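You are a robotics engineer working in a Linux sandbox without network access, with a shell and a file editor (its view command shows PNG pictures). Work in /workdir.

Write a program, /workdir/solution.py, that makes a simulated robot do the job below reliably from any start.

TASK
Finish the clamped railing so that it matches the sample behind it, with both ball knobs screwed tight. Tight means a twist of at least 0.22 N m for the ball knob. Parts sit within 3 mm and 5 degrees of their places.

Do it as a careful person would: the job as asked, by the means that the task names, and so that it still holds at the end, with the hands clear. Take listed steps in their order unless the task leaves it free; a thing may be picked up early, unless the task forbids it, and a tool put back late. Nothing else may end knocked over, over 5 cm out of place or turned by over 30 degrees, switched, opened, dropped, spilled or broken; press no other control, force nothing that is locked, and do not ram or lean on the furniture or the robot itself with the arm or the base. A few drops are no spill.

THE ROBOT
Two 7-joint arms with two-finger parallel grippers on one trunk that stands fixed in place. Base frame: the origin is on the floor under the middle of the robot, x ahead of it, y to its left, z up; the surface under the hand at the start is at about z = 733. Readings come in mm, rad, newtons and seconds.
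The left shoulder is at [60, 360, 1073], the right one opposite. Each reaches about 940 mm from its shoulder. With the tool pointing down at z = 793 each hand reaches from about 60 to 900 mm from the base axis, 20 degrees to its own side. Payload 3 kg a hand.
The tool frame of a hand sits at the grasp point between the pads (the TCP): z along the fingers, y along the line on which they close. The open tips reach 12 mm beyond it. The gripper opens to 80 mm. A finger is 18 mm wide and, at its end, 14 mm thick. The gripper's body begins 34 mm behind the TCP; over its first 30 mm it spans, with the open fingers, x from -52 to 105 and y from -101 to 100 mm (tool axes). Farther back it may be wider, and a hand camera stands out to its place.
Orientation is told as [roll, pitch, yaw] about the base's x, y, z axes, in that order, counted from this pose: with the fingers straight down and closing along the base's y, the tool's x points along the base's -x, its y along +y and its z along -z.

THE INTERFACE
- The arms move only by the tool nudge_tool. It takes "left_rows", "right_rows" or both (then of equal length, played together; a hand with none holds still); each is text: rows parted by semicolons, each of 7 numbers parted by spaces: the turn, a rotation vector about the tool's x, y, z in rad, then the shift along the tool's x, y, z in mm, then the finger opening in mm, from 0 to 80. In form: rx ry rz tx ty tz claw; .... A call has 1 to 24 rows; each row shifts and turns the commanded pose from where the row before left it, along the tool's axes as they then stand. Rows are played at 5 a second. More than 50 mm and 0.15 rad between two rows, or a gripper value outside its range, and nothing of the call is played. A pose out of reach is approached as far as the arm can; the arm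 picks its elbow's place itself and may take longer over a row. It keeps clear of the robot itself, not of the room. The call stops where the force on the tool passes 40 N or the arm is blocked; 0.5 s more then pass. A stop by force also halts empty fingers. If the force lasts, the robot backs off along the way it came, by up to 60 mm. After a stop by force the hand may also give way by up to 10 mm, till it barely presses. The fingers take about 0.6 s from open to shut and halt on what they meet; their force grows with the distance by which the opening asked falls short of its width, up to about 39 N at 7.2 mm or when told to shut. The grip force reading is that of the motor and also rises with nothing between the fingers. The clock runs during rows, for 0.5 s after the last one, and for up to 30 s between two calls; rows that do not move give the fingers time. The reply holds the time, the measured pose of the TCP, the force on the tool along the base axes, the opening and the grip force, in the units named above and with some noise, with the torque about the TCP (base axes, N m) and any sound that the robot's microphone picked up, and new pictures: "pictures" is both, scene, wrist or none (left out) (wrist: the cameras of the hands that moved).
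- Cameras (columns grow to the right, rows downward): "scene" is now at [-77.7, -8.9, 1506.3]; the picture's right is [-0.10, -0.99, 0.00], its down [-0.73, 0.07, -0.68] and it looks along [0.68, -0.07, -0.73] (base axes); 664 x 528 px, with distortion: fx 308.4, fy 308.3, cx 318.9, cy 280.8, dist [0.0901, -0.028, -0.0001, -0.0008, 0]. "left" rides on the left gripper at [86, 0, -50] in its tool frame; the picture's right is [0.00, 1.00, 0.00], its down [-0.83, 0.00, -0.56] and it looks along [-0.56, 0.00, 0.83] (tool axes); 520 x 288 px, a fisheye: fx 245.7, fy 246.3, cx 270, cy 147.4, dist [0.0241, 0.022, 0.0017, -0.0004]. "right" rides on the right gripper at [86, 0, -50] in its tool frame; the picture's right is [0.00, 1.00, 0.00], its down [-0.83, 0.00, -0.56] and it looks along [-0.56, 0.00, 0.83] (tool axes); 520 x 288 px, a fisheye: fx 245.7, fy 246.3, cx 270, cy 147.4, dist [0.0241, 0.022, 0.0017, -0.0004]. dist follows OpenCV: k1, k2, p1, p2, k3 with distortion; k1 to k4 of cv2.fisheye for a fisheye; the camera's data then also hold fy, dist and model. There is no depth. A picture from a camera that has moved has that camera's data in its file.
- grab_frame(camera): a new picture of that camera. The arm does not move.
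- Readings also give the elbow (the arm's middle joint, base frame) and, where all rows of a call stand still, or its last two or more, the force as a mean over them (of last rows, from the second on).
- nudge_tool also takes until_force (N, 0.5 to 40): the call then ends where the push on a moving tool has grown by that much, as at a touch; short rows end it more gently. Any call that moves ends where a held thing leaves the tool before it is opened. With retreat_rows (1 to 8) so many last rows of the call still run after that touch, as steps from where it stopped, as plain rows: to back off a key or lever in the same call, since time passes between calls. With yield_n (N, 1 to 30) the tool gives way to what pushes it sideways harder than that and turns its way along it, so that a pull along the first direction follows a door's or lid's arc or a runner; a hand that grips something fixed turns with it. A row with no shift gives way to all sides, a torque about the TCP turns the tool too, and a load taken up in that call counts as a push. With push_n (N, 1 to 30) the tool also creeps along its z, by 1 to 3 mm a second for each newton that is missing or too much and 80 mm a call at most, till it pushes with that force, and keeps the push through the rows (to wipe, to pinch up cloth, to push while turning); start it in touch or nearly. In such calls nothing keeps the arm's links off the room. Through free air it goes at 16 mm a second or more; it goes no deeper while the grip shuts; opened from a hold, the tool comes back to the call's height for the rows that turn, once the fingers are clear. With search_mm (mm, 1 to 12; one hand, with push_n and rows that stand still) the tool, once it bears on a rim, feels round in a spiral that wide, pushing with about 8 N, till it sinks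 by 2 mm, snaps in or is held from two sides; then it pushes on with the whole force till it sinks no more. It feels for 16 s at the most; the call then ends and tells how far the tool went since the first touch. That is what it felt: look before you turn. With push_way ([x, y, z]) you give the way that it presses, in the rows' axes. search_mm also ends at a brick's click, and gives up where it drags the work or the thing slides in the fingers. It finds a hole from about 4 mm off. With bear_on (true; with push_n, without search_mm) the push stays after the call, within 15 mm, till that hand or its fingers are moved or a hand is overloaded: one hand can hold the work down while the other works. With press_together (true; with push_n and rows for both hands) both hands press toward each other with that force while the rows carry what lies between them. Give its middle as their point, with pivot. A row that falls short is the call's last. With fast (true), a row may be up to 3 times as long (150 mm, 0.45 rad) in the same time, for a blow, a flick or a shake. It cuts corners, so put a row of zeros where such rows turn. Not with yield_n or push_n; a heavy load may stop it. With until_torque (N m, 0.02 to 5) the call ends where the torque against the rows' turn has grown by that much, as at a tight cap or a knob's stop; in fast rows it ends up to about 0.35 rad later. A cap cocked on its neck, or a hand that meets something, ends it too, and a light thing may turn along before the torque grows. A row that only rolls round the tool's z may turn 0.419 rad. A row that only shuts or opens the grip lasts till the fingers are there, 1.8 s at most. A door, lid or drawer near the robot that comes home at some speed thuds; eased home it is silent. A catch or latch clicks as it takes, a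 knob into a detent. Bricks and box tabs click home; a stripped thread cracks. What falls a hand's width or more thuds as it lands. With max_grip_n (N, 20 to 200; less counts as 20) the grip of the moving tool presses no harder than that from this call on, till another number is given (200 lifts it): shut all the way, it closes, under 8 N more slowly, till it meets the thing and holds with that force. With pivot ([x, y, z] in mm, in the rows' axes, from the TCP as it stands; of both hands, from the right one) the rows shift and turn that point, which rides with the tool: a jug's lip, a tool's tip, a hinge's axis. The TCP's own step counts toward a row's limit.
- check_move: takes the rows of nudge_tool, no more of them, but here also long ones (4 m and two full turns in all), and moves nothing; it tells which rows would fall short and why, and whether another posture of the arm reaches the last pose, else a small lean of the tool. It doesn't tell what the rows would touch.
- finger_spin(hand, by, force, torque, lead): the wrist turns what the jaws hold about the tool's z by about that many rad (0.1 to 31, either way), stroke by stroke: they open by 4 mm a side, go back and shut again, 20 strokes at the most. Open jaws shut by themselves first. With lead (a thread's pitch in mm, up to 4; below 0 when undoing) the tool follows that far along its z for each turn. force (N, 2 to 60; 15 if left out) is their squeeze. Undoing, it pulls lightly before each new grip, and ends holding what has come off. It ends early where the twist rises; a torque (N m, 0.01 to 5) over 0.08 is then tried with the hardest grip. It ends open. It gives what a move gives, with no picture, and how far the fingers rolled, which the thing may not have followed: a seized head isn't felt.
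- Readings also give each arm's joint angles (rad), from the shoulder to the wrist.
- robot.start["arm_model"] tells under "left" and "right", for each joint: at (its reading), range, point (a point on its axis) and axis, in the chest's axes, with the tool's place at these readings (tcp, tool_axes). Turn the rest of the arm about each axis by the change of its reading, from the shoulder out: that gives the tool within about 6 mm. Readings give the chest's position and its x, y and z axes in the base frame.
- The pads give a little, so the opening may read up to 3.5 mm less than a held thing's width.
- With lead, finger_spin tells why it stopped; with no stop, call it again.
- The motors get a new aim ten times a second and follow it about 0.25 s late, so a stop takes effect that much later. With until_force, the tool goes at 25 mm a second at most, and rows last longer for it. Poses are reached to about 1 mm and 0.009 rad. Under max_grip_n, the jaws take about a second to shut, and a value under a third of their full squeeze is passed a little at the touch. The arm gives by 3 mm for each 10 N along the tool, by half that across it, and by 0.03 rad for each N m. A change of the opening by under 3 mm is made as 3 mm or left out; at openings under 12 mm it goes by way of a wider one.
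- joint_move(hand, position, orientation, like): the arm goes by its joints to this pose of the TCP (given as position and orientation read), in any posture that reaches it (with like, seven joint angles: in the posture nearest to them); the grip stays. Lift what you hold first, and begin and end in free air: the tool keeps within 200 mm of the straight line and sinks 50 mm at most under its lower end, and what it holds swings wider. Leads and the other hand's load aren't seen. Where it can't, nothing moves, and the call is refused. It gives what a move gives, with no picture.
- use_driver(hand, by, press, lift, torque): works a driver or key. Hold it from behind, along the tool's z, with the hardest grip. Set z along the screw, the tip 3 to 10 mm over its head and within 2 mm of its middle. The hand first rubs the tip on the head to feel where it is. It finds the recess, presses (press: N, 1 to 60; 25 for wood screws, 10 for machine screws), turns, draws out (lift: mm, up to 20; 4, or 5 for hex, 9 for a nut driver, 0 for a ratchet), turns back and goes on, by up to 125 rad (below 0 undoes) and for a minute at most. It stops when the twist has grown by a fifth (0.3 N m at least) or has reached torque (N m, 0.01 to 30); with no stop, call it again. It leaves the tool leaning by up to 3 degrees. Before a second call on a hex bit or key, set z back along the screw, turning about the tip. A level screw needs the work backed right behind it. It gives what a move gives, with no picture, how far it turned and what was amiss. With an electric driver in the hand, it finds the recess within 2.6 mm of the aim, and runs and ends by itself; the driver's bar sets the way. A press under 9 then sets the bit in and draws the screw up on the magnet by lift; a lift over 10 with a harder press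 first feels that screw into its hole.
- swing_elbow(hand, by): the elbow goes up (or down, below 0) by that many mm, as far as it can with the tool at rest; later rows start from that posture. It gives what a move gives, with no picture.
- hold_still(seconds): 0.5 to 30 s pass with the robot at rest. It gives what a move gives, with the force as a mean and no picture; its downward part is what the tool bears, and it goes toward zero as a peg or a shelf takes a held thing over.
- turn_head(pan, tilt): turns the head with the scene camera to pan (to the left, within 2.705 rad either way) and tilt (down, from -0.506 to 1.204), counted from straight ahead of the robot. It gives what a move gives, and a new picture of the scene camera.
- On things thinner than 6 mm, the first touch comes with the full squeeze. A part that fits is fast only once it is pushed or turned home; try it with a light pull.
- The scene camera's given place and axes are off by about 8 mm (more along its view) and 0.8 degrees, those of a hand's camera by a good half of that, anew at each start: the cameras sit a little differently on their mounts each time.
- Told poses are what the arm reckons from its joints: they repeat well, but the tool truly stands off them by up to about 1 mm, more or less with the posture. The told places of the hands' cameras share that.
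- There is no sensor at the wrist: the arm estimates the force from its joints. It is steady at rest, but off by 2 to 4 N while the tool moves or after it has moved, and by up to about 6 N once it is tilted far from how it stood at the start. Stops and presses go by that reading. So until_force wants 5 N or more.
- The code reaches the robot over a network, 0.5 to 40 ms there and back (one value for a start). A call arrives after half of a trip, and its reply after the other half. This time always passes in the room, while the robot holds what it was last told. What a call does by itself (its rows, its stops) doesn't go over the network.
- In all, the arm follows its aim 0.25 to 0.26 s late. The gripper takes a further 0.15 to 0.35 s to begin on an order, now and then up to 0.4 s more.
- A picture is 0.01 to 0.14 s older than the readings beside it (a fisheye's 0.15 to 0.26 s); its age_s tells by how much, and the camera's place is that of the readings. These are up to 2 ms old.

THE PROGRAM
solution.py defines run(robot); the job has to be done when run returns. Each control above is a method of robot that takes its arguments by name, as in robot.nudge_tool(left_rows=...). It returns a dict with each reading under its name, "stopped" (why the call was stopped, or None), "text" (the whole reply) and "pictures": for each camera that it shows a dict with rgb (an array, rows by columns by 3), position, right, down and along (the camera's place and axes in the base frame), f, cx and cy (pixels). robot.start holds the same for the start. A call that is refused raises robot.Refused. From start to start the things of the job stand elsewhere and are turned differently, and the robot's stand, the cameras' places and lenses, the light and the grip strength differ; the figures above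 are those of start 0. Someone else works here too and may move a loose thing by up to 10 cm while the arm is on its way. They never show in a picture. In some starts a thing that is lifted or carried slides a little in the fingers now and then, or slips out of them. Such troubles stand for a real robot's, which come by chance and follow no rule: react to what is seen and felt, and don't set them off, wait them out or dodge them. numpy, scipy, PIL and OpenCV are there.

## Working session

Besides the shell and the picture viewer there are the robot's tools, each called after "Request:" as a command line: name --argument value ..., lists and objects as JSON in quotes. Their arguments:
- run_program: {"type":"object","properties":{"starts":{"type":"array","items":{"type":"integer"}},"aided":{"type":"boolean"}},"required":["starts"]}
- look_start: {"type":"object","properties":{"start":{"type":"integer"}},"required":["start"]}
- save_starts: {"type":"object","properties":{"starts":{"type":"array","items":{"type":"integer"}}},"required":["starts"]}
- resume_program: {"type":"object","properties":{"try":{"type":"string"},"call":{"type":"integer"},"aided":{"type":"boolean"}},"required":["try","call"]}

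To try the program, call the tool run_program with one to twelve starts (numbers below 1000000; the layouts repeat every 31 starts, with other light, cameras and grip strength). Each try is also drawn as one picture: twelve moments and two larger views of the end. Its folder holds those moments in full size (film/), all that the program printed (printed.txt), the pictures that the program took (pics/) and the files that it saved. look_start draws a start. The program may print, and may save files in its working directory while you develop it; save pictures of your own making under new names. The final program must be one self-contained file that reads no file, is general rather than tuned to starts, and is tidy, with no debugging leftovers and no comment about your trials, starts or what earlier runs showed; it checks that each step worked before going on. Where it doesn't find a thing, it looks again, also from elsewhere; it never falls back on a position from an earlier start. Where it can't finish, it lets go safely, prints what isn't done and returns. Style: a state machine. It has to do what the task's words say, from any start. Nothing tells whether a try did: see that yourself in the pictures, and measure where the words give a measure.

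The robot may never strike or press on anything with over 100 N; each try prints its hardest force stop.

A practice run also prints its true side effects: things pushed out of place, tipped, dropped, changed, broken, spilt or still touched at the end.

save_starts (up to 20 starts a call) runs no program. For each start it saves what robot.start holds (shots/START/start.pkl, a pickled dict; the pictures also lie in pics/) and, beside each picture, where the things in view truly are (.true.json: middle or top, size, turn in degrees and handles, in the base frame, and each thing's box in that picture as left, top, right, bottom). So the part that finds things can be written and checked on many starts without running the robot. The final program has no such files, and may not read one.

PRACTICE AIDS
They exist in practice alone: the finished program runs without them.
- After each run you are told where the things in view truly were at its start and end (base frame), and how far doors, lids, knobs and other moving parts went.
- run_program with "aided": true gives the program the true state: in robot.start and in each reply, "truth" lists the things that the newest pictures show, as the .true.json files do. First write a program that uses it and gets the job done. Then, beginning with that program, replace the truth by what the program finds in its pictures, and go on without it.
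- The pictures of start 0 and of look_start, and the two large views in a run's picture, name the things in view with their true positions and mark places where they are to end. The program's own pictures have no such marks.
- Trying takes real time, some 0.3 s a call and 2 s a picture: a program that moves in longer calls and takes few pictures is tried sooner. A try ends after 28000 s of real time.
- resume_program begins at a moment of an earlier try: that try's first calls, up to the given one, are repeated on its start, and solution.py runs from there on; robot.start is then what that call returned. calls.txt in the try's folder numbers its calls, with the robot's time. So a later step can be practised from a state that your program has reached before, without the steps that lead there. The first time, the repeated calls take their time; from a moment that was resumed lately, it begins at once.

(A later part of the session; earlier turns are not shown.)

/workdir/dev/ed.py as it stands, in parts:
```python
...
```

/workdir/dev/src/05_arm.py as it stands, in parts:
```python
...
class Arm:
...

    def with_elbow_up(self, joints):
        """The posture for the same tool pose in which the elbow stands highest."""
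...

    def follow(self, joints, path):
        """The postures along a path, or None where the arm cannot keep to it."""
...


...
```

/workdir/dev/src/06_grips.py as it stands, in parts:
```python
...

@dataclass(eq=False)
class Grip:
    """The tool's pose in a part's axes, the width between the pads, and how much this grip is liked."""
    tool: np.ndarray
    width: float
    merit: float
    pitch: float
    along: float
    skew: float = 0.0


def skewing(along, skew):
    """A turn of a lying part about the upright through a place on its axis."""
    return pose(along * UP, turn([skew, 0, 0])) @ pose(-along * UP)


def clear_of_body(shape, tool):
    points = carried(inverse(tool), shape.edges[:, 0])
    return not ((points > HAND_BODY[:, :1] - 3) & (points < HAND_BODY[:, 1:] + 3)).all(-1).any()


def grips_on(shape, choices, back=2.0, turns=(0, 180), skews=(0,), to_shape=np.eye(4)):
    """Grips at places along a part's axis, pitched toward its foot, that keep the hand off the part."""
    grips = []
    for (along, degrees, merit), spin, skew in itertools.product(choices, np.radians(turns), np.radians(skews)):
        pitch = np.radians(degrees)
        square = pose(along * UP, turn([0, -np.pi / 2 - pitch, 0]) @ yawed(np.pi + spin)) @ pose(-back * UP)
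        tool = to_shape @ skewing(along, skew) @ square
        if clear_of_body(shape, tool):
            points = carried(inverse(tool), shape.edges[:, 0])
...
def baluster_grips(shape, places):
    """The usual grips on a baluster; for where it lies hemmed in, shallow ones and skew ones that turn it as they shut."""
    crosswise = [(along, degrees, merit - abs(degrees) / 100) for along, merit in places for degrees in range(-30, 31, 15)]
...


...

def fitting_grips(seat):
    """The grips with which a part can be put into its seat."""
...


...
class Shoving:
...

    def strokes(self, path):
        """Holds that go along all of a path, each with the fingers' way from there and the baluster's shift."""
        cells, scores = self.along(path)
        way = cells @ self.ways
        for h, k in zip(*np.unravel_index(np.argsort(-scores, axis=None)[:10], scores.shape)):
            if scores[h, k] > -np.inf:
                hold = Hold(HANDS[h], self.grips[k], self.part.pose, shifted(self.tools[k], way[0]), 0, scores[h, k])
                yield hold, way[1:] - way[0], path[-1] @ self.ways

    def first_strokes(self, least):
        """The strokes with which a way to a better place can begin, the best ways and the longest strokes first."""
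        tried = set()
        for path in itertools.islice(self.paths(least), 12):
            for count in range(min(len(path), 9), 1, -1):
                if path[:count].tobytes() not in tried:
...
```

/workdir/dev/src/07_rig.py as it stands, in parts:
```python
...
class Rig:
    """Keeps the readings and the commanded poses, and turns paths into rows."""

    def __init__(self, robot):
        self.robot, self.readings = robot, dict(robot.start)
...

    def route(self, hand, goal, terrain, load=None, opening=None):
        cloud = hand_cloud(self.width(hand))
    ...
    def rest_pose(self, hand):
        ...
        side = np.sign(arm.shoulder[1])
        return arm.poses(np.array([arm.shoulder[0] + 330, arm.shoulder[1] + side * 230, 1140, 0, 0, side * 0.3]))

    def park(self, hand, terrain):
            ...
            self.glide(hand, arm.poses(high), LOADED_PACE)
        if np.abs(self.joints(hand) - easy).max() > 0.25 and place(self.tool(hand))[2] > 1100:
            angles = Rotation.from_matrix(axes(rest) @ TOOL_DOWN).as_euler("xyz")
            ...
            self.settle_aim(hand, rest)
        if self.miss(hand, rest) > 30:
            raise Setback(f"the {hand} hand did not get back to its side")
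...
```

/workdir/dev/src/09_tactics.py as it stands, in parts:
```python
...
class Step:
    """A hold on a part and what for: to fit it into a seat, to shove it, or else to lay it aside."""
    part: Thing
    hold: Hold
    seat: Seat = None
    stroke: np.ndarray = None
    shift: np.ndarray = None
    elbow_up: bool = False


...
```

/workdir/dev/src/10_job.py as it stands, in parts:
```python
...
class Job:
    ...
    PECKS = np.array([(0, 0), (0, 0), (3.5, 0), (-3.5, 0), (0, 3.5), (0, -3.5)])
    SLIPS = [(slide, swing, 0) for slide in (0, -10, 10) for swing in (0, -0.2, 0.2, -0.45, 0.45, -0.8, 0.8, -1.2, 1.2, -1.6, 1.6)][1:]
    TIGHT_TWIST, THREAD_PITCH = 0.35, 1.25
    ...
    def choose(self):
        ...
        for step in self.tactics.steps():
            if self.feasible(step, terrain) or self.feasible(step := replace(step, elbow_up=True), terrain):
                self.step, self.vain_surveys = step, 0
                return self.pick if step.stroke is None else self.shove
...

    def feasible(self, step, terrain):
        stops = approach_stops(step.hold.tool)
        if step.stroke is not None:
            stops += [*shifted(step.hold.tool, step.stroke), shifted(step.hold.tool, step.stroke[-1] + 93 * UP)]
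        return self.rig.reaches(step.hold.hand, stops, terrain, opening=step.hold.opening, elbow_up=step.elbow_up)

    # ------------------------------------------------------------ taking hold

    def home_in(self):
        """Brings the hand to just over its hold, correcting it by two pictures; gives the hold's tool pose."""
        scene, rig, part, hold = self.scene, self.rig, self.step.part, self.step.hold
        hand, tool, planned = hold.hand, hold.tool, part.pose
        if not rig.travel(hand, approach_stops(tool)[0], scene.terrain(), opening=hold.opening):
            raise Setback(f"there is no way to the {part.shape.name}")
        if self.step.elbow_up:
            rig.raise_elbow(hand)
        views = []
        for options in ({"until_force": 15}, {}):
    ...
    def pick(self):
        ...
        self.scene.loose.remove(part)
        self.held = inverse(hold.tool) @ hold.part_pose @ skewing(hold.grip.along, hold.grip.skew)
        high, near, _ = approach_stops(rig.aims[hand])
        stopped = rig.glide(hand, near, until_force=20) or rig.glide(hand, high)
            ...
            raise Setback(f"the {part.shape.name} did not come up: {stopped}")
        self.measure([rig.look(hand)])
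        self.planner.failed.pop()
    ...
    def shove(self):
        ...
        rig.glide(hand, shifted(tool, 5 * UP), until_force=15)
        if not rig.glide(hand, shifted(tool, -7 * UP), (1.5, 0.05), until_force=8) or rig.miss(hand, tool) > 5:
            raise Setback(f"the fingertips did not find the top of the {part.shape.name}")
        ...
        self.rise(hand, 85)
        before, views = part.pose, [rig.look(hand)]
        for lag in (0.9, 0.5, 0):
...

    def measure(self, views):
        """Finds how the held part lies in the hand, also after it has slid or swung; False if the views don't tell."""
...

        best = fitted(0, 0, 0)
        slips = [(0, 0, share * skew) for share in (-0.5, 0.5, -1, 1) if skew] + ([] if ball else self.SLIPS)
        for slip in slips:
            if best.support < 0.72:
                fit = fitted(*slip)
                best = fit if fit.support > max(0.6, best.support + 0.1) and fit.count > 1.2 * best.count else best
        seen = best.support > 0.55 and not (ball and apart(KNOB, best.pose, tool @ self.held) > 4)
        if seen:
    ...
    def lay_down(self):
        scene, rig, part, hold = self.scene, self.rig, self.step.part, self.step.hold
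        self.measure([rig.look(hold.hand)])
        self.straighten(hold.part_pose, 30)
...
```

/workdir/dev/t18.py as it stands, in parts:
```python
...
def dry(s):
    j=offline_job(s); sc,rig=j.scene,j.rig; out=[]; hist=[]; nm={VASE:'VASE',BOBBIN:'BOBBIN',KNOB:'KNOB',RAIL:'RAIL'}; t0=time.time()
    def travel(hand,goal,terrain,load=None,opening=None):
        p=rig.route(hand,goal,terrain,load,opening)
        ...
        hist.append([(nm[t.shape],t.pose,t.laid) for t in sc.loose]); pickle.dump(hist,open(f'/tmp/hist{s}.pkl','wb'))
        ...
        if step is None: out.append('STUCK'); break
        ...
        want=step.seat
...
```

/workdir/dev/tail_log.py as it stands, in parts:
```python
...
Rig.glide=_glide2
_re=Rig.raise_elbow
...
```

View /workdir/dev/a.png

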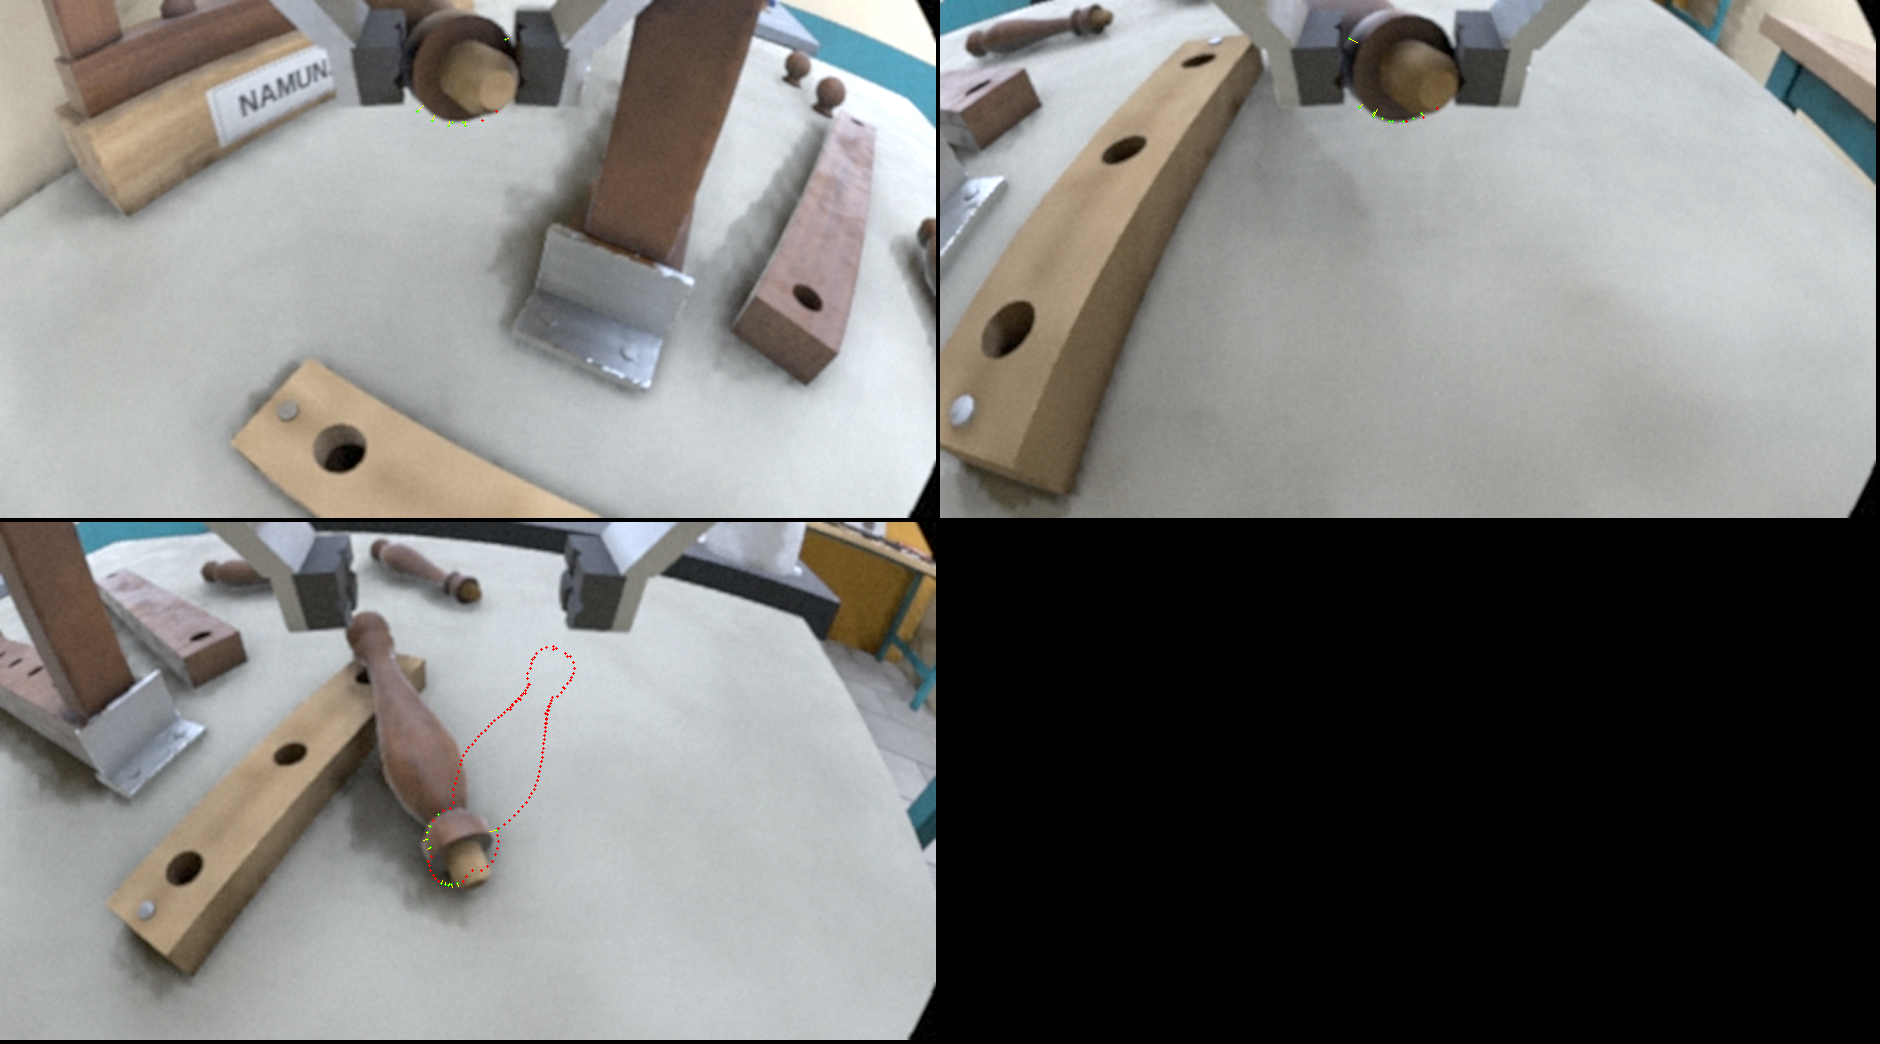

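```bash
cd /workdir/dev; cat > /tmp/e5.py <<'EOF'
import sys; sys.path.insert(0,'/workdir/dev')
from ed import *
between('05','    def with_elbow_up','    def follow','')
between('07','    def route(self','    def travel','''    def facing(self, hand, goal):
        """A pose high over the table, and the easy posture for it in which the whole arm faces a goal."""
        arm = self.arms[hand]
        high = arm.poses(arm.drawn_in(arm.course(goal), self.HIGH))
        return high, arm.solve(high[None])[0][0]

    def swing(self, hand, goal, joints):
        """Goes by the joints to a pose high over the table."""
        angles = Rotation.from_matrix(axes(goal) @ TOOL_DOWN).as_euler("xyz")
        self.call("joint_move", hand=hand, position=place(goal).tolist(), orientation=angles.tolist(), like=joints.tolist())
        self.settle_aim(hand, goal)

    def route(self, hand, goal, terrain, load=None, opening=None, start=None):
        cloud = hand_cloud(self.width(hand))
        if opening is not None:
            cloud = np.concatenate([cloud, finger_cloud(opening)])
        if load is not None:
            cloud = np.concatenate([cloud, load])
        tool, joints = start or (self.aims[hand], self.joints(hand))
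        return find_route(self.arms[hand], joints, tool, goal, cloud, terrain,
                          self.other_arm(hand), FREE_PACE if load is None else LOADED_PACE)

    def reaches(self, hand, stops, terrain, load=None, opening=None, start=None):
        """Whether there is a route to the first of some poses, and the arm can go straight on through the others."""
        arm = self.arms[hand]
        last_stretch = arm.poses(steps_along(arm.course(np.array(stops)), *SLOW_PACE))
        if not terrain.room(carried(last_stretch, BODY_CLOUD)).all():
            return False
        path = self.route(hand, stops[0], terrain, load, opening, start)
        if path is None:
            return False
        postures = arm.follow(start[1] if start else self.joints(hand), np.concatenate([path, last_stretch]))
        return postures is not None and (terrain.link_room(arm.links(postures)) > LINK_GAP).all()

''')
sub('07','''    """Keeps the readings and the commanded poses, and turns paths into rows."""
''','''    """Keeps the readings and the commanded poses, and turns paths into rows."""
    HIGH = 1140.0
''')
sub('07','side * 230, 1140, 0','side * 230, self.HIGH, 0')
between('07','        if np.abs(self.joints(hand) - easy).max() > 0.25','        if self.miss(hand, rest) > 30','''        if np.abs(self.joints(hand) - easy).max() > 0.25 and place(self.tool(hand))[2] > self.HIGH - 40:
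            self.swing(hand, rest, easy)
''')
sub('09','''    elbow_up: bool = False
''','''    start: tuple = None
''')
sub('09','''    """A hold on a part and what for: to fit it into a seat, to shove it, or else to lay it aside."""''','''    """A hold on a part and what for: to fit it into a seat, to shove it, or else to lay it aside.

    Where the arm would come to the hold in a bad posture, start is a pose and a posture to come from.
    """''')
sub('10','''            if self.feasible(step, terrain) or self.feasible(step := replace(step, elbow_up=True), terrain):
''','''            if self.feasible(step, terrain):
''')
between('10','    def feasible(self','    # ------------------------------------------------------------ taking hold','''    def feasible(self, step, terrain):
        """Whether the arm can do a step, from where it is or else after it has swung round to face the part."""
        rig, hold = self.rig, step.hold
        stops = approach_stops(hold.tool)
        if step.stroke is not None:
            stops += [*shifted(hold.tool, step.stroke), shifted(hold.tool, step.stroke[-1] + 93 * UP)]
        for step.start in (None, rig.facing(hold.hand, hold.tool)):
            if rig.reaches(hold.hand, stops, terrain, opening=hold.opening, start=step.start):
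                return True
        return False

''')
sub('10','''        if self.step.elbow_up:
            rig.raise_elbow(hand)
''','')
sub('10','''        hand, tool, planned = hold.hand, hold.tool, part.pose
''','''        hand, tool, planned = hold.hand, hold.tool, part.pose
        if self.step.start:
            rig.swing(hand, *self.step.start)
''')
# skew grips
sub('10',' @ hold.part_pose @ skewing(hold.grip.along, hold.grip.skew)\n',' @ hold.part_pose\n')
sub('10','''        best = fitted(0, 0, 0)
        slips = [(0, 0, share * skew) for share in (-0.5, 0.5, -1, 1) if skew] + ([] if ball else self.SLIPS)
        for slip in slips:
            if best.support < 0.72:
                fit = fitted(*slip)
''','''        best = max((fitted(0, 0, roll) for roll in np.unique(skew * np.array([0, -0.5, -1, 0.5]))), key=lambda fit: fit.count)
        for slide, swing in self.SLIPS:
            if best.support < 0.72 and not ball:
                fit = fitted(slide, swing, 0)
''')
sub('10','''    SLIPS = [(slide, swing, 0) for slide in (0, -10, 10) for swing in (0, -0.2, 0.2, -0.45, 0.45, -0.8, 0.8, -1.2, 1.2, -1.6, 1.6)][1:]''','''    SLIPS = grid((0, -10, 10), (0, -0.2, 0.2, -0.45, 0.45, -0.8, 0.8, -1.2, 1.2, -1.6, 1.6))[1:]''')
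sub('10','seen = best.support > 0.55 and not','seen = best.support > 0.55 and best.error < 3 and not')
sub('10','self.measure([rig.look(hand)])','self.measure(self.own_views())',0)
sub('10','self.measure([rig.look(hold.hand)])','self.measure(self.own_views())')
sub('10','''    def measure(self, views):''','''    def own_views(self):
        """A picture of the held part by the hand's camera; of one held askew, also by the head's."""
        hold = self.step.hold
        return [self.rig.look(name) for name in [hold.hand] + ["scene"] * bool(hold.grip.skew)]

    def measure(self, views):''')
sub('06','for where it lies hemmed in, shallow ones and skew ones that turn it as they shut.','for where it lies hemmed in, shallow ones and skew ones that may turn it.')
# presses
between('10','        if not rig.glide(hand, shifted(tool, -7 * UP)','        before, views = part.pose','''        if not rig.glide(hand, shifted(tool, -11 * UP), (1.5, 0.05), until_force=8) or rig.miss(hand, tool) > 5:
            raise Setback(f"the fingertips did not find the top of the {part.shape.name}")
        start, arm = shifted(rig.aims[hand], -self.PRESS_DEPTH * UP), rig.arms[hand]
        course = arm.course(shifted(start, np.vstack([np.zeros(3), step.stroke, step.stroke[-1] + 12 * UP])))
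        rig.play(hand, [start, *arm.poses(steps_along(course, 4, 0.05))], until_force=20)
        share = np.linalg.norm((place(rig.aims[hand]) - place(start))[:2]) / np.linalg.norm(step.stroke[-1])
        self.rise(hand, 83)
''')
between('06','@dataclass(eq=False)\nclass Press','def fitting_grips','''@dataclass(eq=False)
class Press(Grip):
    """Shut fingertips set on a lying baluster.

    track is how far it can roll under them, and lead how far they gain on it for each mm that it rolls.
    """
    track: float = 0.0
    lead: float = 1.0
    drags: bool = False


def presses_on(shape, places):
    """The farther the fingers lean, the squarer they have to stand to the baluster; a neck gives most hold for a drag."""
    down, presses = pose(rotation=turn([0, -np.pi / 2, 0])), []
    for (along, radius), (yaw, pitch) in itertools.product(places, grid(np.arange(24) * np.pi / 12, np.arange(-3, 4) / 4)):
        neck, askew, across = radius < 10, abs(np.sin(2 * yaw)), abs(np.cos(yaw))
        if abs(pitch) < (0.8 if askew < 0.1 and neck else 0.6 if askew < 0.6 else 0.3):
            tip = pose([radius, 0, along], turn([yaw, 0, 0]) @ turn([0, pitch, 0])) @ down
            tool = tip @ pose([9 * np.sign(np.round(tip[0, 0], 3)), 0, -12])
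            track = 6.5 + 10 * across if pitch else 10 + 6 * across
            presses.append(Press(tool, 0, neck / 2 - abs(pitch) * (1 + askew), pitch, along, 0, track,
                                 0.6 if neck else 1, neck or (across < 0.3 and radius > 13)))
    return [press for press in presses if clear_of_body(shape, press.tool)]


PRESSES = {VASE: presses_on(VASE, [(-31, 17), (37, 7.5), (68, 13)]), BOBBIN: presses_on(BOBBIN, [(0, 14), (42, 8), (-42, 8)])}


''')
between('06','    def strokes(self, path):','    def first_strokes','''    def strokes(self, path):
        """Holds that go along all of a path, each with the fingers' way from there and the baluster's shift.

        Flat fingertips start short of the baluster's top; an edge, which would squeeze it out there, starts on it.
        """
        cells, scores = self.along(path)
        for h, k in zip(*np.unravel_index(np.argsort(-scores, axis=None)[:10], scores.shape)):
            if scores[h, k] > -np.inf:
                press = self.grips[k]
                start = shifted(self.tools[k], cells[0] @ self.ways * (press.track >= 10))
                yield (Hold(HANDS[h], press, self.part.pose, start, 0, scores[h, k]),
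                       path[1:] * [1, 1 + press.lead] @ self.ways, path[-1] @ self.ways)

''')
sub('t18.py',"step=next((x for st in j.tactics.steps() for x in (st,replace(st,elbow_up=True)) if j.feasible(x,T)),None)","step=next((st for st in j.tactics.steps() if j.feasible(st,T)),None)")
sub('t18.py',"out+=['^']*step.elbow_up","out+=['^']*bool(step.start)")
sub('t18.py',"travel(h.hand,approach_stops(h.tool)[0],T); step.elbow_up and teleport(j,h.hand,rig.aims[h.hand],rig.arms[h.hand].with_elbow_up(rig.joints(h.hand))); ","step.start and teleport(j,h.hand,*step.start); travel(h.hand,approach_stops(h.tool)[0],T); ")
sub('tail_log.py',"'ELBOW' if st.elbow_up else ''","'SWING' if st.start else ''")
between('tail_log.py',"_re=Rig.raise_elbow","_lower=Job.lower","""_hi=Job.home_in
def _hi2(self):
    r=_hi(self); h=self.step.hold.hand; q=self.rig.joints(h); a=self.rig.arms[h]
    if self.step.stroke is not None or self.step.start: _log('    q',np.round(q,2).tolist(),'solve',np.round(a.solve(self.rig.tool(h)[None])[0][0],2).tolist())
    return r
Job.home_in=_hi2
""")
EOF
python3 /tmp/e5.py; export OMP_NUM_THREADS=1 OPENBLAS_NUM_THREADS=1; (timeout 570 python3 t18.py 25 1 >/tmp/o2 2>&1 &); timeout 570 python3 t18.py 27; sleep 30; cat /tmp/o2; cat tail_drag.py tail_state.py rs.py
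```

```text
27 brl(-71,0,t0)o34s0.9_ ^ SHOVE[-1. 48.]brl(-31,-14,t2)o0s0.2 ^ SHOVE[-9. 59.]brl(37,-14,t2)o0s0.9 SHOVE[6. 1.]brl(68,-14,t2)o0s1.2 SHOVE[6. 1.]brl(68,-14,t2)o0s1.0 brl(-71,-45,t12)o31s-0.2_ brl> brr> brr_ brl> ter> ter> tor> bar> bar_ bal> DONE 152s
25 tor_ SHOVE[ 6. -1.]brr(37,29,t-2)o0s1.4 SHOVE[  1. -25.]brr(37,29,t-2)o0s1.9 SHOVE[  3. -13.]brr(37,29,t-2)o0s0.9 SHOVE[  3. -13.]brr(37,29,t-2)o0s0.3 SHOVE[ -5. -48.]brr(37,29,t-2)o0s1.3 brr(36,0,t-12)o21s-0.7_ brr> brl_ brr> brr_ brl> ter> ter> tor> bar> bar_ bal> DONE 131s
np.set_printoptions(suppress=True,linewidth=200,precision=1)
def run(robot):
    j,_=restore(robot); sc,rig=j.scene,j.rig; sc.park(); rng=np.random.default_rng(1)
    part=min((t for t in sc.loose if t.shape is VASE),key=lambda t:t.pose[0,3]); home=place(part.pose)+[15,0,0]
    def true(hand):
        r=rig.call('grab_frame',camera=hand); L=r['truth'] if isinstance(r['truth'],list) else r['truth']['things']
        c=[t for t in L if t['name'].startswith('brown')]
        t=min(c,key=lambda t:np.linalg.norm(t['centre']-place(part.pose)))
        v=rig.view(hand,r['pictures'][hand]); part.pose=pose(t['centre'],axes(part.pose)); p=part.pose
        fits=[fit_shape(VASE,pose(place(p),yawed(w)@axes(p)),[v],sc.things(part),lambda at:np.append((place(at)-place(p))/.5,(at[2,2]+.04)/.004),(14,8,5,3,2)) for w in(0,-.2,.2)]
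        part.pose=max(fits,key=lambda f:f.count).pose
        return part.pose,v
    down=pose(rotation=turn([0,-np.pi/2,0]))
    trials=[(al,r,p,y,m) for al,r in((37,7.5),(-31,16.8)) for p in(0,14,29,43) for y in ((0,90) if p==0 else (0,45,60,90)) for m in ('len','roll','len')]
    for al,rad,p,y,m in [trials[i] for i in rng.permutation(len(trials))]:
        T=sc.terrain(part); a=unit(part.pose[:3,2]*[1,1,0]); c=np.cross(a,UP); d=home-place(part.pose)
        way=30*a*np.sign(d@a+.01) if m=='len' else 6*(2 if al<0 else 1.52)*c*np.sign(d@c+.01)
        tools=[]
        for yy,pp in itertools.product({y,-y,180+y,180-y},{p,-p}):
            tip=pose([rad,0,al],turn([np.radians(yy),0,0])@turn([0,np.radians(pp),0]))@down
            tools.append(spun_level(part.pose)@tip@pose([9*np.sign(np.round(tip[0,0],3)),0,-12]))
        tools=np.array(tools)
        if m=='roll': tools=shifted(tools,-(way-6*unit(way))/2)
        ease=np.minimum(T.room(carried(tools,hand_cloud(0))),T.room(carried(shifted(tools,way),hand_cloud(0))))
        opts=sorted([(-min(s1,s2),h,k) for h in HANDS for k,(s1,s2) in enumerate(zip(j.planner.rate(h,tools,ease,T,35),j.planner.rate(h,shifted(tools,way),ease,T,35))) if min(s1,s2)>-np.inf],key=lambda o:o[0]-2*(o[1]=='right'))
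        try:
            for sco,h,k in opts:
                if np.linalg.norm(place(rig.tool(other_hand(h)))-place(rig.rest_pose(other_hand(h))))>20: rig.park(other_hand(h),sc.terrain())
                if rig.reaches(h,approach_stops(tools[k]),sc.terrain(),opening=0): break
            else: print('none',al,p,y); continue
            tool=tools[k]; rig.travel(h,approach_stops(tool)[0],sc.terrain(),opening=0); old=part.pose; P0,v=true(h); tool=aligning(VASE,old,part.pose)@tool
            rig.glide(h,shifted(tool,5*UP),until_force=15); f0=rig.force(h)
            st=rig.glide(h,shifted(tool,-9*UP),(1.5,.05),until_force=8); z=place(rig.tool(h))-place(tool); f1=rig.force(h)
            rig.glide(h,shifted(rig.aims[h],-2.5*UP)); f2=rig.force(h); s0=place(rig.tool(h))
            st2=rig.glide(h,shifted(rig.aims[h],way),(4,.05),until_force=18); f3=rig.force(h); went=place(rig.tool(h))-s0
            rig.glide(h,shifted(rig.aims[h],8*UP),(2,.05)); rig.glide(h,shifted(rig.aims[h],85*UP)); P1,v=true(h)
            dp=carried(P1,np.array([[0,0,al]]))[0]-carried(P0,np.array([[0,0,al]]))[0]; lean=-tool[:3,2]
            print(f'{m:4} al {al} p {p} y {y} {h[0]} lean a{lean@a:.1f} c{lean@c:.1f} touch {bool(st):d} z {z[2]:.1f} Fz {f2[2]-f0[2]:.0f} {f3[2]-f0[2]:.0f} stop {bool(st2):d} went {went@a:.0f} {went@c:.0f} part {dp@a:.0f} {dp@c:.0f} turn {np.degrees(turn_vector(axes(aligning(VASE,P0,P1)))[2]):.0f}')
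        except Setback as e: print('setback',e); rig.glide(h,shifted(rig.aims[h],60*UP))

def restore(robot):
    import pickle,zlib,base64
    s0,(n,c,F,fx,lo,se,r),cams=pickle.loads(zlib.decompress(base64.b64decode("eJzt2Ql4VNXdOOCw41LFrUVFTbUqKiIhgILKHYg6algUxNIKhkAmTDAkMZmwWQVBBXSwKoMLbmCxFrXVqkVcJ1brilYUF7RWpSq4BnetoN9sQRBB6vP9n+/7P9/7Po/h3nvOued3fuecO3PHKS3njNoqL+PMRMd4m7pYdU1NpCwxIN4yFpkQSwxd3TwvL1YxNlJS1yu/S+cuW1dGymMlNdV1FbGK6qpe+ad0L+zSuUen/MJuXTv37JRfUFDQrfNhw7O1qmsrIlWx0lzFVONO+U1/cjVGVafKR8VKyqtrR0U2UWd8bUVdrCRWXXt6/aaqjK6tSAVdWzK+oiwW7ZV/2Lo4mwpy9+/SuSB7fUx1RVUsv7RqdGWkLnvPgm6d8g/u0rlrj66ZG3ct6JTftXPXbt0yZ126p0bWuaB7z8xZYUGu20jlyOrx6RQc2vmwVAa6H9Y51aqgsGfPzj2Hb11bMTq6YaJ6FqQzdHBBj+7p6AsKCgvTmcrW22yqslV+IFfZSptPVrbO92Vrw5L10pUt2ChfXQ89LHPPgmxKDs0k6LDDCjJJ7NKla/q0a7eCdGFh98KmnpsSVpBdLAcXdu2ZWTSFhx3aOZXUUdFIXSx/vZQdnAs9fbsuhxamh5CtUzohE8cpBenyTI9dsvM2vFNm0LkIuqx/LZeI1NXhw7eORkrL8mtKqzrlxyoqY7klkBnLYV27Dk/EW2eXfCKclxP/yQYLPzE80TEcmpJYkvJkOFRfVZ4WDl18WmFaJN7uuzsg06LpbhsfROI7brwjfrDNDhvtkC3sZoM1kAiHTsqNcseNt00iHNx1RdrcXHfrL4ZMd0H85rYF+709MZx8+qErr//X4C/CwZyzW//ilUN2D4eafbzo6PmPPxAOYpNeD/9p5zPCwUcXFKVK9w0H194/7tE7eg6NxNfbTdm89nsrl85xpZmOw6E5r2YOIvHtNtxX2fpTJ2eyHm4om5cdbujiO3PzsMNG++sHM7TT9+y3H07rxvtvSzva1Fzs9D2bcr3J2HHjrZmdjaWPN0zbserycDA7du+Ys758ORzcXpjNT/B1+/S1yeHkiJH9n/lw4Zpw8PHLez/95oi+4eD5y2YNfPXwskh8m/X2aja9pf/ILvOG2DW5eZlzc+YgNR0b7tlM/SlNIw0euyI3fRc9lBvyevs3XTcT7+pc9eSBPVa826Ho4G8zlCluurqu3gbFG+e3qV4kFd2G2zybnnVZeSedgq9WRuJtaypGxeprUyGlPwJb1Y2KVEUyh23XjSv+06r6sTUTO6dWRW2k89j6ylhFaW1t6cREfNuS2khqqdTFautHxRKzE/FWmZqJeJuqsmyV2YnivHMTRc1GJqYnBiU6FjcrbnFuIto13qosNrEmkm7SvPywxMwZ2dIW8WZHJAYMGHD8NymZP8V5scTImUXtn0zPQr/BDXMzWf0yyIzy/MtCiVRxvFVm1hLRgmi3dG/RHuv31TvVesgDf1gwIDQ7OGLA0ouHfd2YbMpXpnXLsurxVZtp/IuOZ8XvOm1lsnLCpOs7FcWTw/L7fDhqyZvJbNelldVVozfTetIjB/S65Ik3g4OLOry7osf5warlN/972NiV2dbNylNLvuaUzAKNNx81IXVW90FmdaXOJqbOTo9nVl8qSRPXq9myLLXRvqfPVtk+O+5+zakHPNHuzmDi2/sVtL35qmS2791y/x6/4fBbja0ui1Smnvq1pWUVpamDVqWjM0//YH609tb8h66Kt6gdPXLj3vq3a97/8ubFLaYnoofHm9cXrD+Jv/m+Sew7Zdt2eVMAAAAAAAAAAAAAAAAAAAAAAAAAAAAAAAAAAAAAAAAAAAAAAAAAAAAAAAAAAAAAAAAAAAAAAAAAAAAAAAAAAAAAAAAAAAAAAAAAAAAAAAAAAAAAAAAAAAAAAAAAAAAAAAAAAAAAAAAAAAAAAAAAAAAAAAAAAAAAAAAAAAAAAAAAAAAAAAAAAAAAAAAAAAAAAAAAAAAAAAAAAAAAAAAAAAAAAAAAAAAAAAAAAAAAAAAAAAAAAAAAAAAAAAAAAAAAAAAAAAAAAAAAAAAAAAAAAAAAAAAAAAAAAAAAAAAAAAAAAAAAAAAAAAAAAAAAAAAAAAAAAAAAAAAAAAAAAAAAAAAAAAAAAAAAAAAAAAAAAAAAAAAAAAAAAAAAAAAAAAAAAA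AAAAAAAAAAAAAAAAAAAAAAAAAAAAAAAAAAAAAAAAAAAAAAAAAAAAAAAAAAAAAAAAAAAAAAAAAAAAAAAAAAAAAAAAAAAAAAAAAAAAAAAAAAAAAAAAAAAAAAAAAAAAAAAAAAAAAAAAAAAAAAAAAAAAAAAAAAAAAAAAAAAAAAAAAAAAAAAAAAAAAAAAAAAAAAAAAAAAAAAAAAAAAAAAAAAAAAAAAAAAAAAAAAAAAAAAAAAAAAAAAAAAAAAAAAAAAAAAAAAAAAAAAAAAAAAAAAAAAAAAAAAAAAAAAAAAAAAAAAAAAAAAAAAAAAAAAAAAAAAAAAAAAAAAAAAAAAAAAAAAAAAAAAAAAAAAAAAAAAAAAAAAAAAAAAAAAAAAAAAAAAAAAAAAAAAAAAAAAAAAAAAAAAAAAAAAAAAAAAAAAAAAAAAAAAAAAAAAAAAAAAAAAAAAAAAAAAAAAAAAAAAAAAAAAAAAAAAAAAAAAAAAAAAAAAAAAAAAAAAAAAAAAAAAAAAAAAAAAAAAAAAAAAAAAAAAAAAAAAAAAAAAAAAAAAAAAAAAAAAAAAAAAAAAAAAAAAAAAAAAAAAAAAAAAAAAAAAAAAAAAAAAAAAAAAAAAAAAAAAAAAAAAAAAAAAAAAAAAAAAAAAAAAAAAAAAAAAAAAAAAAAAAAAAAAAAAAAAAAAAAAAAAAAAAAAAAAAAAAAAAAAAAAAAAAAAAAAAAAAAAAAAAAAAAAAAAAAAAAAAAAAAAAAAAAAAAAAAAAAAAAAAAAAAAAAAAAAAAAAAAAAAAAAAAAAAAAAAAAAAAAAAAAAAAAAAAAAAAAAAAAAAAAAAAAAAAAAAAAAAAAAAAAAAAAAAAAAAAAAAAAAAAAAAAAAAAAAAAAAAAAAAAAAAAAAAAAAAAAAAAAAAAAAAAAAAAAAAAAAAAAAAAAAAAAAAAAAAAAAAAAAAAAAAAAAAAAAAAAAAAAAAAAAAAAAAAAAP4/MeeRZnkZiVhiZH28VW3F6GgscWaiY7xtTXVdRayiuioRLYh2K847NxHtMT0xKNGxuFlxi9RJ75lF7edekbJwcijz78yyhieXpEy9JJS+WdO9Nt36kbsXz2q9+phkNoDVQWnXIV0OXDg4mWndsqx6/Oa6bje05x2PjnsnSHzWuuTyfkOCCVddt89da14Psl2XVlZXjd5M66baTSHk7pbpOjo0HKpaVJ4Wbz5qQiIcqnktE2HqbGLqbGRlepRPxpuXp8+qHkuPfW4q3oq67xtsy2yP+UdeOeTam/54eXD3cds2P2j6pUFJm6d2PfGlU4KDizq8u6JHr+ygW42tLotUJuJtyivqopGJkURqJKMjJXWJcPDwDY1X33bwdtHyjbron9+sf9vmxS2mJ6JjZ/bNe7l13v/0ogIAAAAAAAAAAAAAAAAAAAAAAAAAAAAAAAAAAAAAAAAAAAAAAAAAAAAAAAAAAAAAAAAAAAAAAAAAAAAAAAAAAAAAAAAAAAAAAAAAAAAAAAAAAAAAAAAAAAAAAAAAAAAAAAAAAAAAAAAAAAAAAAAAAAAAAAAAAAAAAAAAAAAAAAAAAAAAAAAAAAAAAAAAAAAAAAAAAAAAAAAAAAAAAAAAAAAAAAAAAAAAAAAAAAAAAAAAAAAAAAAAAAAAAAAAAAAAAAAAAAAAAAAAAAAAAAAAAAAAAAAAAAAAAAAAAAAAAAAAAAAAAAAAAAAAAAAAAAAAAAAAAAAAAAAAAAAAAAAAAAAAAAAAAAAAAAAAAAAAAAAAAAAAAAAAAAAAAAAAAAAAAAAAAAAAAAAAAAAAAAAAAAAAAAAAAAAAAAAAAAAAAAAAAAAAAAAAAAAAAAAAAAAAAAAAAAAAAAAAAAAAAAAAAAAAAAAAAAAAAAAAAAAAAAAAAAAAAAAAAAAAAAAAAAAAAAAAAAAAAAAAAAAAAAAAAAAAAAAAAAAAAAAAAAAAAAAAAAAAAAAAAAAAAAAAAAAAAAAAAPi/Ys7DzfIyErHEyPp4y8pIeSxxZqJjvG1NdV1FrKK6KhEtiHYrzjs3Ee0xPTEo0bG4WXGL1EnvmUXtC9PuOSOU+beuPjT3ipSel4TS94q3qq0YHY1tpvWahR8+039kKJntf3VQ2nVIlwMXDk5mWrcsqx6/ua7bDe15x6Pj3gkOqfpds3tbDQp+/eldL52/9vUg23VpZXXV6M20bqr9yN2LZ7VefUwyd7dM19Gh4VDVovK0ePNRExLhUM1rmQhTZxNTZyMrl6Q8GW9enj6reiw95rmpeCvqvm+wLbM95h955ZBrb/rj5cHdx23b/KDplwYlbZ7a9cSXTgkOLurw7ooevbKDbjW2uixSmYi3Ka+oi0YmRhKpkYyOlNQlwsFjX62svKDo0mj5Rl30z2/Wv23z4hbTE9GxM/vmvdw67396TQ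EAAAAAAAAAAAAAAAAAAAAAAAAAAAAAAAAAAAAAAAAAAAAAAAAAAAAAAAAAAAAAAAAAAAAAAAAAAAAAAAAAAAAAAAAAAAAAAAAAAAAAAAAAAAAAAAAAAAAAAAAAAAAAAAAAAAAAAAAAAAAAAAAAAAAAAAAAAAAAAAAAAAAAAAAAAAAAAAAAAAAAAAAAAAAAAAAAAAAAAAAAAAAAAAAAAAAAAAAAAAAAAAAAAAAAAAAAAAAAAAAAAAAAAAAAAAAAAAAAAAAAAAAAAAAAAAAAAAAAAAAAAAAAAAAAAAAAAAAAAAAAAAAAAAAAAAAAAAAAAAAAAAAAAAAAAAAAAAAAAAAAAAAAAAAAAAAAAAAAAAAAAAAAAAAAAAAAAAAAAAAAAAAAAAAAAAAAAAAAAAAAAAAAAAAAAAAAAAAAAAAAAAAAAAAAAAAAAAAAAAAAAAAAAAAAAAAAAAAAAAAAAAAAAAAAAAAAAAAAAAAAAAAAAAAAAAAAAAAAAAAAAAAAAAAAAAAAAAAAAAAAAAAAAAAAAAAAAAAAAAAAAAAAAAAAAAAAAAAAAAAAAAAAAAAAAAAAAAAAAPxfMWdgh7yMRCwxsr4+vlVp7diSsdVlkcrEmYmO0d+l/sSbl8YSwxMdw8EF51UV3Tjx3nDy6UfaPXHAqdeEgzmnF1+16Jx4ONTs4/5jfrrnwHAw4fjt+mwzaptw8NGsxXenqoWDa9eOeHvAv2ZH4q1qS6tGR9K3St+tofVbO067qO/ycCh3EElfTX51fWTyoivODQe5g8im6wZ3P/XB9kfc/mY41LZ46uT58/6+mbrJFenQ7/lTqu7XR3Z4IG9ltu5POl8ycO8zW4RDeVdfcufXbW+JpKKsqa6oijVFGRqQTU84NG5K9iAvJ7IFxQ3d3ypPSxVffEXK3HCobqfCtGzrfstzV8eVLUl5MhyKVWSuZIvP+EPu5vVX5Yqrd93y4imJpuLTc72U3pUtjsRblk6oqGsaY1PI3x4kV683iOCC0+sv/Pmlg8NB4zedj111w54bjjF4ek77A6/ocn84WXlz24L93p4YTn6w8rnyv/f5KFs8v1vLd46P75Jq/dUuf6l75/ZwMG7PgeNKXvxTdl7eH3TSiBvLHgwHVx934tSFs7cNB8svjtbemv+3bOtrP3rjwvNP/2e69crKC4ou3bDvZOHCA7sM6Vr6beRBU+SReOu6yoqySGaUM7Mi8RaxUTWJTWTnqOxcReJbxaqrK0tKJ0TWZagpH+Hkbj1WvNuh6OB1PWfDaLra1Pt3MrRRlOvyG6mP1qb32QuZekvv7HN8/4M6hYPZz919W/td5oWD2zO7alw4+Hr3N56MXZLK7bBckoOPX+qQOtw/HDw/O3954pTKSHT5/+6dFV3x3T3VsPk9tYniEyZmJ6xh3aapuz87c5ni0rdzxbFrcnuvbkGmXrZ48rJso4ZoRW7ea+7d8uKpkzO7N9xQ1rTlynJbLhJ9d5PbKVh/OyWXnpk8dvITl4SDDx5ZMTV055TvLJbZ27z2z2dmPBUO6tO7ZfT81NL/etjFSwcckW39/I4v1LVfc0Kq9VbN/5m39M5wMHR27N4xZ/072/q96FbL5rQ/KBwsW3XDHm/NXRZOLnvgpMfOXV2da90hs3xSrduUVD+z18fh5IHZpZstPrBpda87WLdQo5+st4+in20iGwPKszMR/eK7OydYt0fW7zHYaOdscUD19fUd461HRaur6yKJ4sOjBdFuxXnnJqI9picGJToWNytuWdzyvES098yiKfOKt55y2l+GJk97dJfL137TmDzyr8vfGT1n7+TpDx8765xLzg09m1g1/N/fNAYzrpv+XmzR0OSa+sVnjXhuWNDyi+7H3rrDg8n2n3/5cdHzw5JXPPHogpOP2Ds5Z8Lh96xJ1f90WYsPB7aeEcrbrNVB+rM1NZx4q2MG9el/dGJMfrO8vPMS8daD+/Q/od/Ric2F3qP2nTeev+/24KETzp5wycrG5HuDz7/0pBGjk2/86ta+F/W+MHTV47/++9yVjcGQ2bcV3pOqN77gH3/qddoxweGvLzjrvvITQlOn3bhX9bG9kx3Kjnpg//tGJ2sPOf+Lz1Khz36kx9ytVszcotBTobY8uc/gHxfo7XsOP+eBz2dtMtDL3xw1rW+zcMOmAi19rvqD2l7xLQx0zCGp1P6YMJ+Zfm3ZR2dvOp8rxl+67OQDyzeZz8WfRz6+puf/8zD7Dj7rk+VHbDrM35x1X2HrMZue9llvvbO67RZnM96678C+fY8b8KMm/t+Lx97bf7dNh9rQufOjs6/fZ5Ohfj78j41HbvnEH/0jM3r++xd2Ki/ZdJj5h9Z/8KuSUzcZ5t7VHT96dosnPr5Vv4EDwiWD+hQVbzapqzq0/XP6CfPKo7fMeuLtr+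6fM/eXb8d2HZ6cPvzSpUd9ck5opxcjPe6c+1XvxtDYL75J1Vu67IBnT75/3+QV3bd7ZezwutAVn544b+Kuw4PLf/H+6r/eu29w9i3PLUzfb/agEXeFu0/f0mi3HnzswEEn/XC4N1a9PjEdxvatR7xwSM+jg2ZfPXv30Fldg1ntn5k66p5zQx+2GdohctjRyYEfzz49Xe/stp+1HvpS9+S0Cw+atNepdQ0vRHb9+vOLuiafvefEAUe90D1Y1m/BknS9394z/M/tem1puOmPjB9cBz+fc+aSfdc2BjXnXH7asH/MTa56bMywIypHJ/fo8Mj8G589L7T7MdOmHPXq3GBR5dGL9kjVO+G8i+asalUT7LlLuM1lp9Q17LGs3+L3LykP4gc+Mabj4Jrk1cl5pStToRY+PPnN4pe37IE6c/oPr9d9Cy69pvrTxuDOFb1+v+/XC5NvnDnhN4X5hwUrbnjh7B2vOyd0RF6nSSvXLgxKhr1SX5Kq126/ee/efERN8JO/XPzWpF/VNbxyySG7HrOgb/KGNx/bY/E+Ncmxb/y6tDEVZ5s+FWMe+OcWxxlvOajPcf02O/njTkr86749rg7e+GCfNreuaUx+2XGH+UeHOwWdilfOvOyos0O3xE6ec8uaxiC0+tAhj6TqTXvrwciD4WOC+ENfz3r37S6h5Y/8eck7E45JPjrr9z+bd88BwZ/fLB+fnvze235+xlEDtmzy0xn9oWfqdrGevWaunRm8t+rQ5/fp3xhc8Ys79u016/HkLc1Kp47f7fzQbbfd9GGfyTcEVz94eHJ13ePB9pcMiJ90TGOwtuHsdyefWhJq93zvQX/5rDHo/8RNV71Te2ny/Z/XPXzAguuTS+YOm7tX2X9fnBPmzy5dMvPKoN2QT6YW9r07OX+3ET99emlj0HHgIT22njot9Gxll3ljzro3eeIZD8auXNCYPHXEyLuv/uVdybXz14479IDxoVe33ufdPR5vDH79xLNLlv7+nuTA3fMGrK3/XfK1r7aad/LILY4z3rJ4wMC+m535IX1X9Y6mt/OlK/pNvW5GcP/bExMPDN4vqJo1Z5+l5/8mdMr+T7583nUzkpfNevDwdL0L97mq6vBDDgy+umyr+T2Pq2oY8/BuP1vUfL9kv85v7zml7sDkPpMmv5+e+Wd6P9Zzr79teUZn/kBGH91h8umtHm0MzjjtypdPee2+4OJZpz54/1PbJz+ufmbbadVnhvZ97O0FqevJ0k/CY9L1Rny+PDqrcf9gz8/6Rb55pL7hrPuHzH2kdJeg3wWFx+/+4n7J0aO2/ywdZzBx3tA/PPzfN/NLJ774+aQWDcH1Q1edNz/ZmHx5zUHbnPP+kGDuXoMejq2aEOo88/e3VMUXJN+ZeWL9e8Gk5Evdbu59+JeNycK//2rP7Sc2a9j+zpdL1ixuDF4au9P5N65JBt1vuP/WQ5YsSJ6z/bWjJ5RvWZwzpmeeozNnnpfY3H+R9FtrswHRluHQiEWZ7/zRVpl3gglf5966et+efTkInZ99S4hE22S+8Y8Y2f+ZDxeuCSfnv3vunotPfC+c/DL4zfsXR+si0a0yd2hRmG2YfG9J7l0sL3sQiW6TucOfcw2DB5oO7u346V9/O+yASPQn4VC/bL/R7cLBY1dk3s2i22ea3XT9vwZ//tTycPD0717Y+siaBeHgzf3enrBs7SepLnM/LiSXXVA05+zW+4aDlxcdPf/xhmmpt9un3xzRZ+ahkegOmeAqOuTedGpfz70fzglnXwCjO2XHn3tvbJja9LvCxU/n3ol22WD83ybi2R2rLps18NVI9GeZd567slGHg9ey8xJOftI0/l0zFRY2VWg6SK4b/+7h0EnZVtEO4SB3p+gemWYv1t6a/9CVvw8nX31q+U+nH9Q8nHx02dqPFx19XWr82x5396ndg3BycfZdMhx80nRlSTYjkehemdf6brmYGuqbftCac0cuuJ+nK0zJLaZ1yQ+HLnoocyUS3Sf3TrjRryQbvgGvu/r9v6Zs1Gi933yi2ftnBvHly+HgnXSGv1oZibeK1dbHoumfc9I/aLasKh0bScR3GllbPb4qf1xpXSR/ZGllfV0sUpv6zjsqUhWrjWR/JTq/fbaLUEkodzA9mu0r3rKuYlKuVp9cIN8elIdytVpMLB2fCDdEsgXxlrGKyliieFh86/Lq6lhJrLqmZFL2Hufdmms6Iz/btD4V6Zj7U0+M+M6xSGll/sjqkSMrqr4NdExDqizT9Jx5uTmpG5G7x8zs0omM+WtTnSOaIlt30BTimIeapduenJ25MX9LnRXnjXm4qeH0pgzE//DduL43f9+GNeG1XFhN87Qud9+GtenMZcNqmuNsWMO+DevbdLX/T9N13tP/K9M1bUqu5fguPzpdoSGh/zhdbV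OLML+2tKJyvVjOPjZXvWDd1J3w3VgmNhWFmw565W2Qol+uP3Xrpei8VU33XPzdWLZK5aUy/7Sq6pHrBfObXGIaqkJNDf/w3WCOaoph3cGxGwQTKs3/gWBmRLcomDNza6ahvuFHB9NwwpQtDSYSXRZ9Lr59ZaQ8VjI2UlqVX15dOyr31GmR+hBLfZKlPicnvR7+085npDbazpmjSLxdbcXo6EYtkufkKgavN31wfJa5xZGReOd0F/lj0v/roy4/Ne7q8fml+bH62qr80pHV9bH8WDSSn/5ZfP+6/En51eXZCLZ5P/1T/c/DDW0yz9t9IvFDMh3/p/fZOvVplPq8CTfsUJf+2H0g/bwuPS1SlYjnJepjicwjOx3f93wZbZE6OTzevLxbYuaM7LUW0WDAgAHHf5OS+VOcl/72VbRt3oh2RaHxOxXlzdimKP1FZ+N7tT438zWsy6mvvzhu51+8npzT/5VTpg35SeiG37ZtLPz7Lg03dPlg4B3Da4I7fjas5I9b909ef0Tt459td2bTy3KrzNi/P8YxX6fmOB3EX1sX5S3+qm/esn/13XwQC2a02POgXv8I9poVyZs54bXg7PBtJw3beVlyjytXXp8XuyA5svmog668fkzy5Q/6nDDkgROSTUHUpT6+IpsPInRiy6K87l/0bch/7QeC+KTlQUWxcduEahrH/+zpvOahqX0PPWj6HXs3dP/lp0uHLpqULLtnvw/b3T81WLD/Czf9cX48F0T99ETn/wIPpSOr")))
    j=Job(type('R',(),{'start':s0})); rig=j.rig; rig.robot=robot; rig.readings.update(r); rig.readings.update(robot.start); G=globals()
    rig.aims={h:rig.tool(h) for h in HANDS}; rig.openings={h:min(rig.width(h),80) for h in HANDS}
    for k,(w,o) in cams.items(): rig.cameras[k].white=w; rig.cameras[k].adjust(o)
    sc=j.scene; sc.frame=F; sc.surveyed=True; sc.fixtures=[Thing(G[n],p) for n,p in fx]; sc.loose=[Thing(G[n],p,l) for n,p,l in lo]
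    sc.seats=railing_seats([(VASE,True),(BOBBIN,True)]*2+[(VASE,True)])
    for seat,(f,t) in zip(sc.seats,se): seat.part=Thing(seat.shape,F@seat.local) if f else None; seat.tight=t
    return j,n
# rs.py run call -> tail_state.py (state 'choose' at that call)
from S import *
import base64,zlib
D=Dump(sys.argv[1]); st=[s for s in D.d['states'] if s[1]==int(sys.argv[2])][-1]
s0=dict(D.d['start']); s0.pop('truth',None); s0['pictures']={n:dict(p,rgb=np.asarray(p['rgb'])*0+128) for n,p in s0['pictures'].items()}
blob=base64.b64encode(zlib.compress(pickle.dumps((s0,st,D.d['cams'])))).decode()
open('/workdir/dev/tail_state.py','w').write(f'''
def restore(robot):
    import pickle,zlib,base64
    s0,(n,c,F,fx,lo,se,r),cams=pickle.loads(zlib.decompress(base64.b64decode("{blob}")))
    j=Job(type('R',(),{{'start':s0}})); rig=j.rig; rig.robot=robot; rig.readings.update(r); rig.readings.update(robot.start); G=globals()
    rig.aims={{h:rig.tool(h) for h in HANDS}}; rig.openings={{h:min(rig.width(h),80) for h in HANDS}}
    for k,(w,o) in cams.items(): rig.cameras[k].white=w; rig.cameras[k].adjust(o)
    sc=j.scene; sc.frame=F; sc.surveyed=True; sc.fixtures=[Thing(G[n],p) for n,p in fx]; sc.loose=[Thing(G[n],p,l) for n,p,l in lo]
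    sc.seats=railing_seats([(VASE,True),(BOBBIN,True)]*2+[(VASE,True)])
    for seat,(f,t) in zip(sc.seats,se): seat.part=Thing(seat.shape,F@seat.local) if f else None; seat.tight=t
    return j,n
''')
print(st[0],st[1],len(blob))
```

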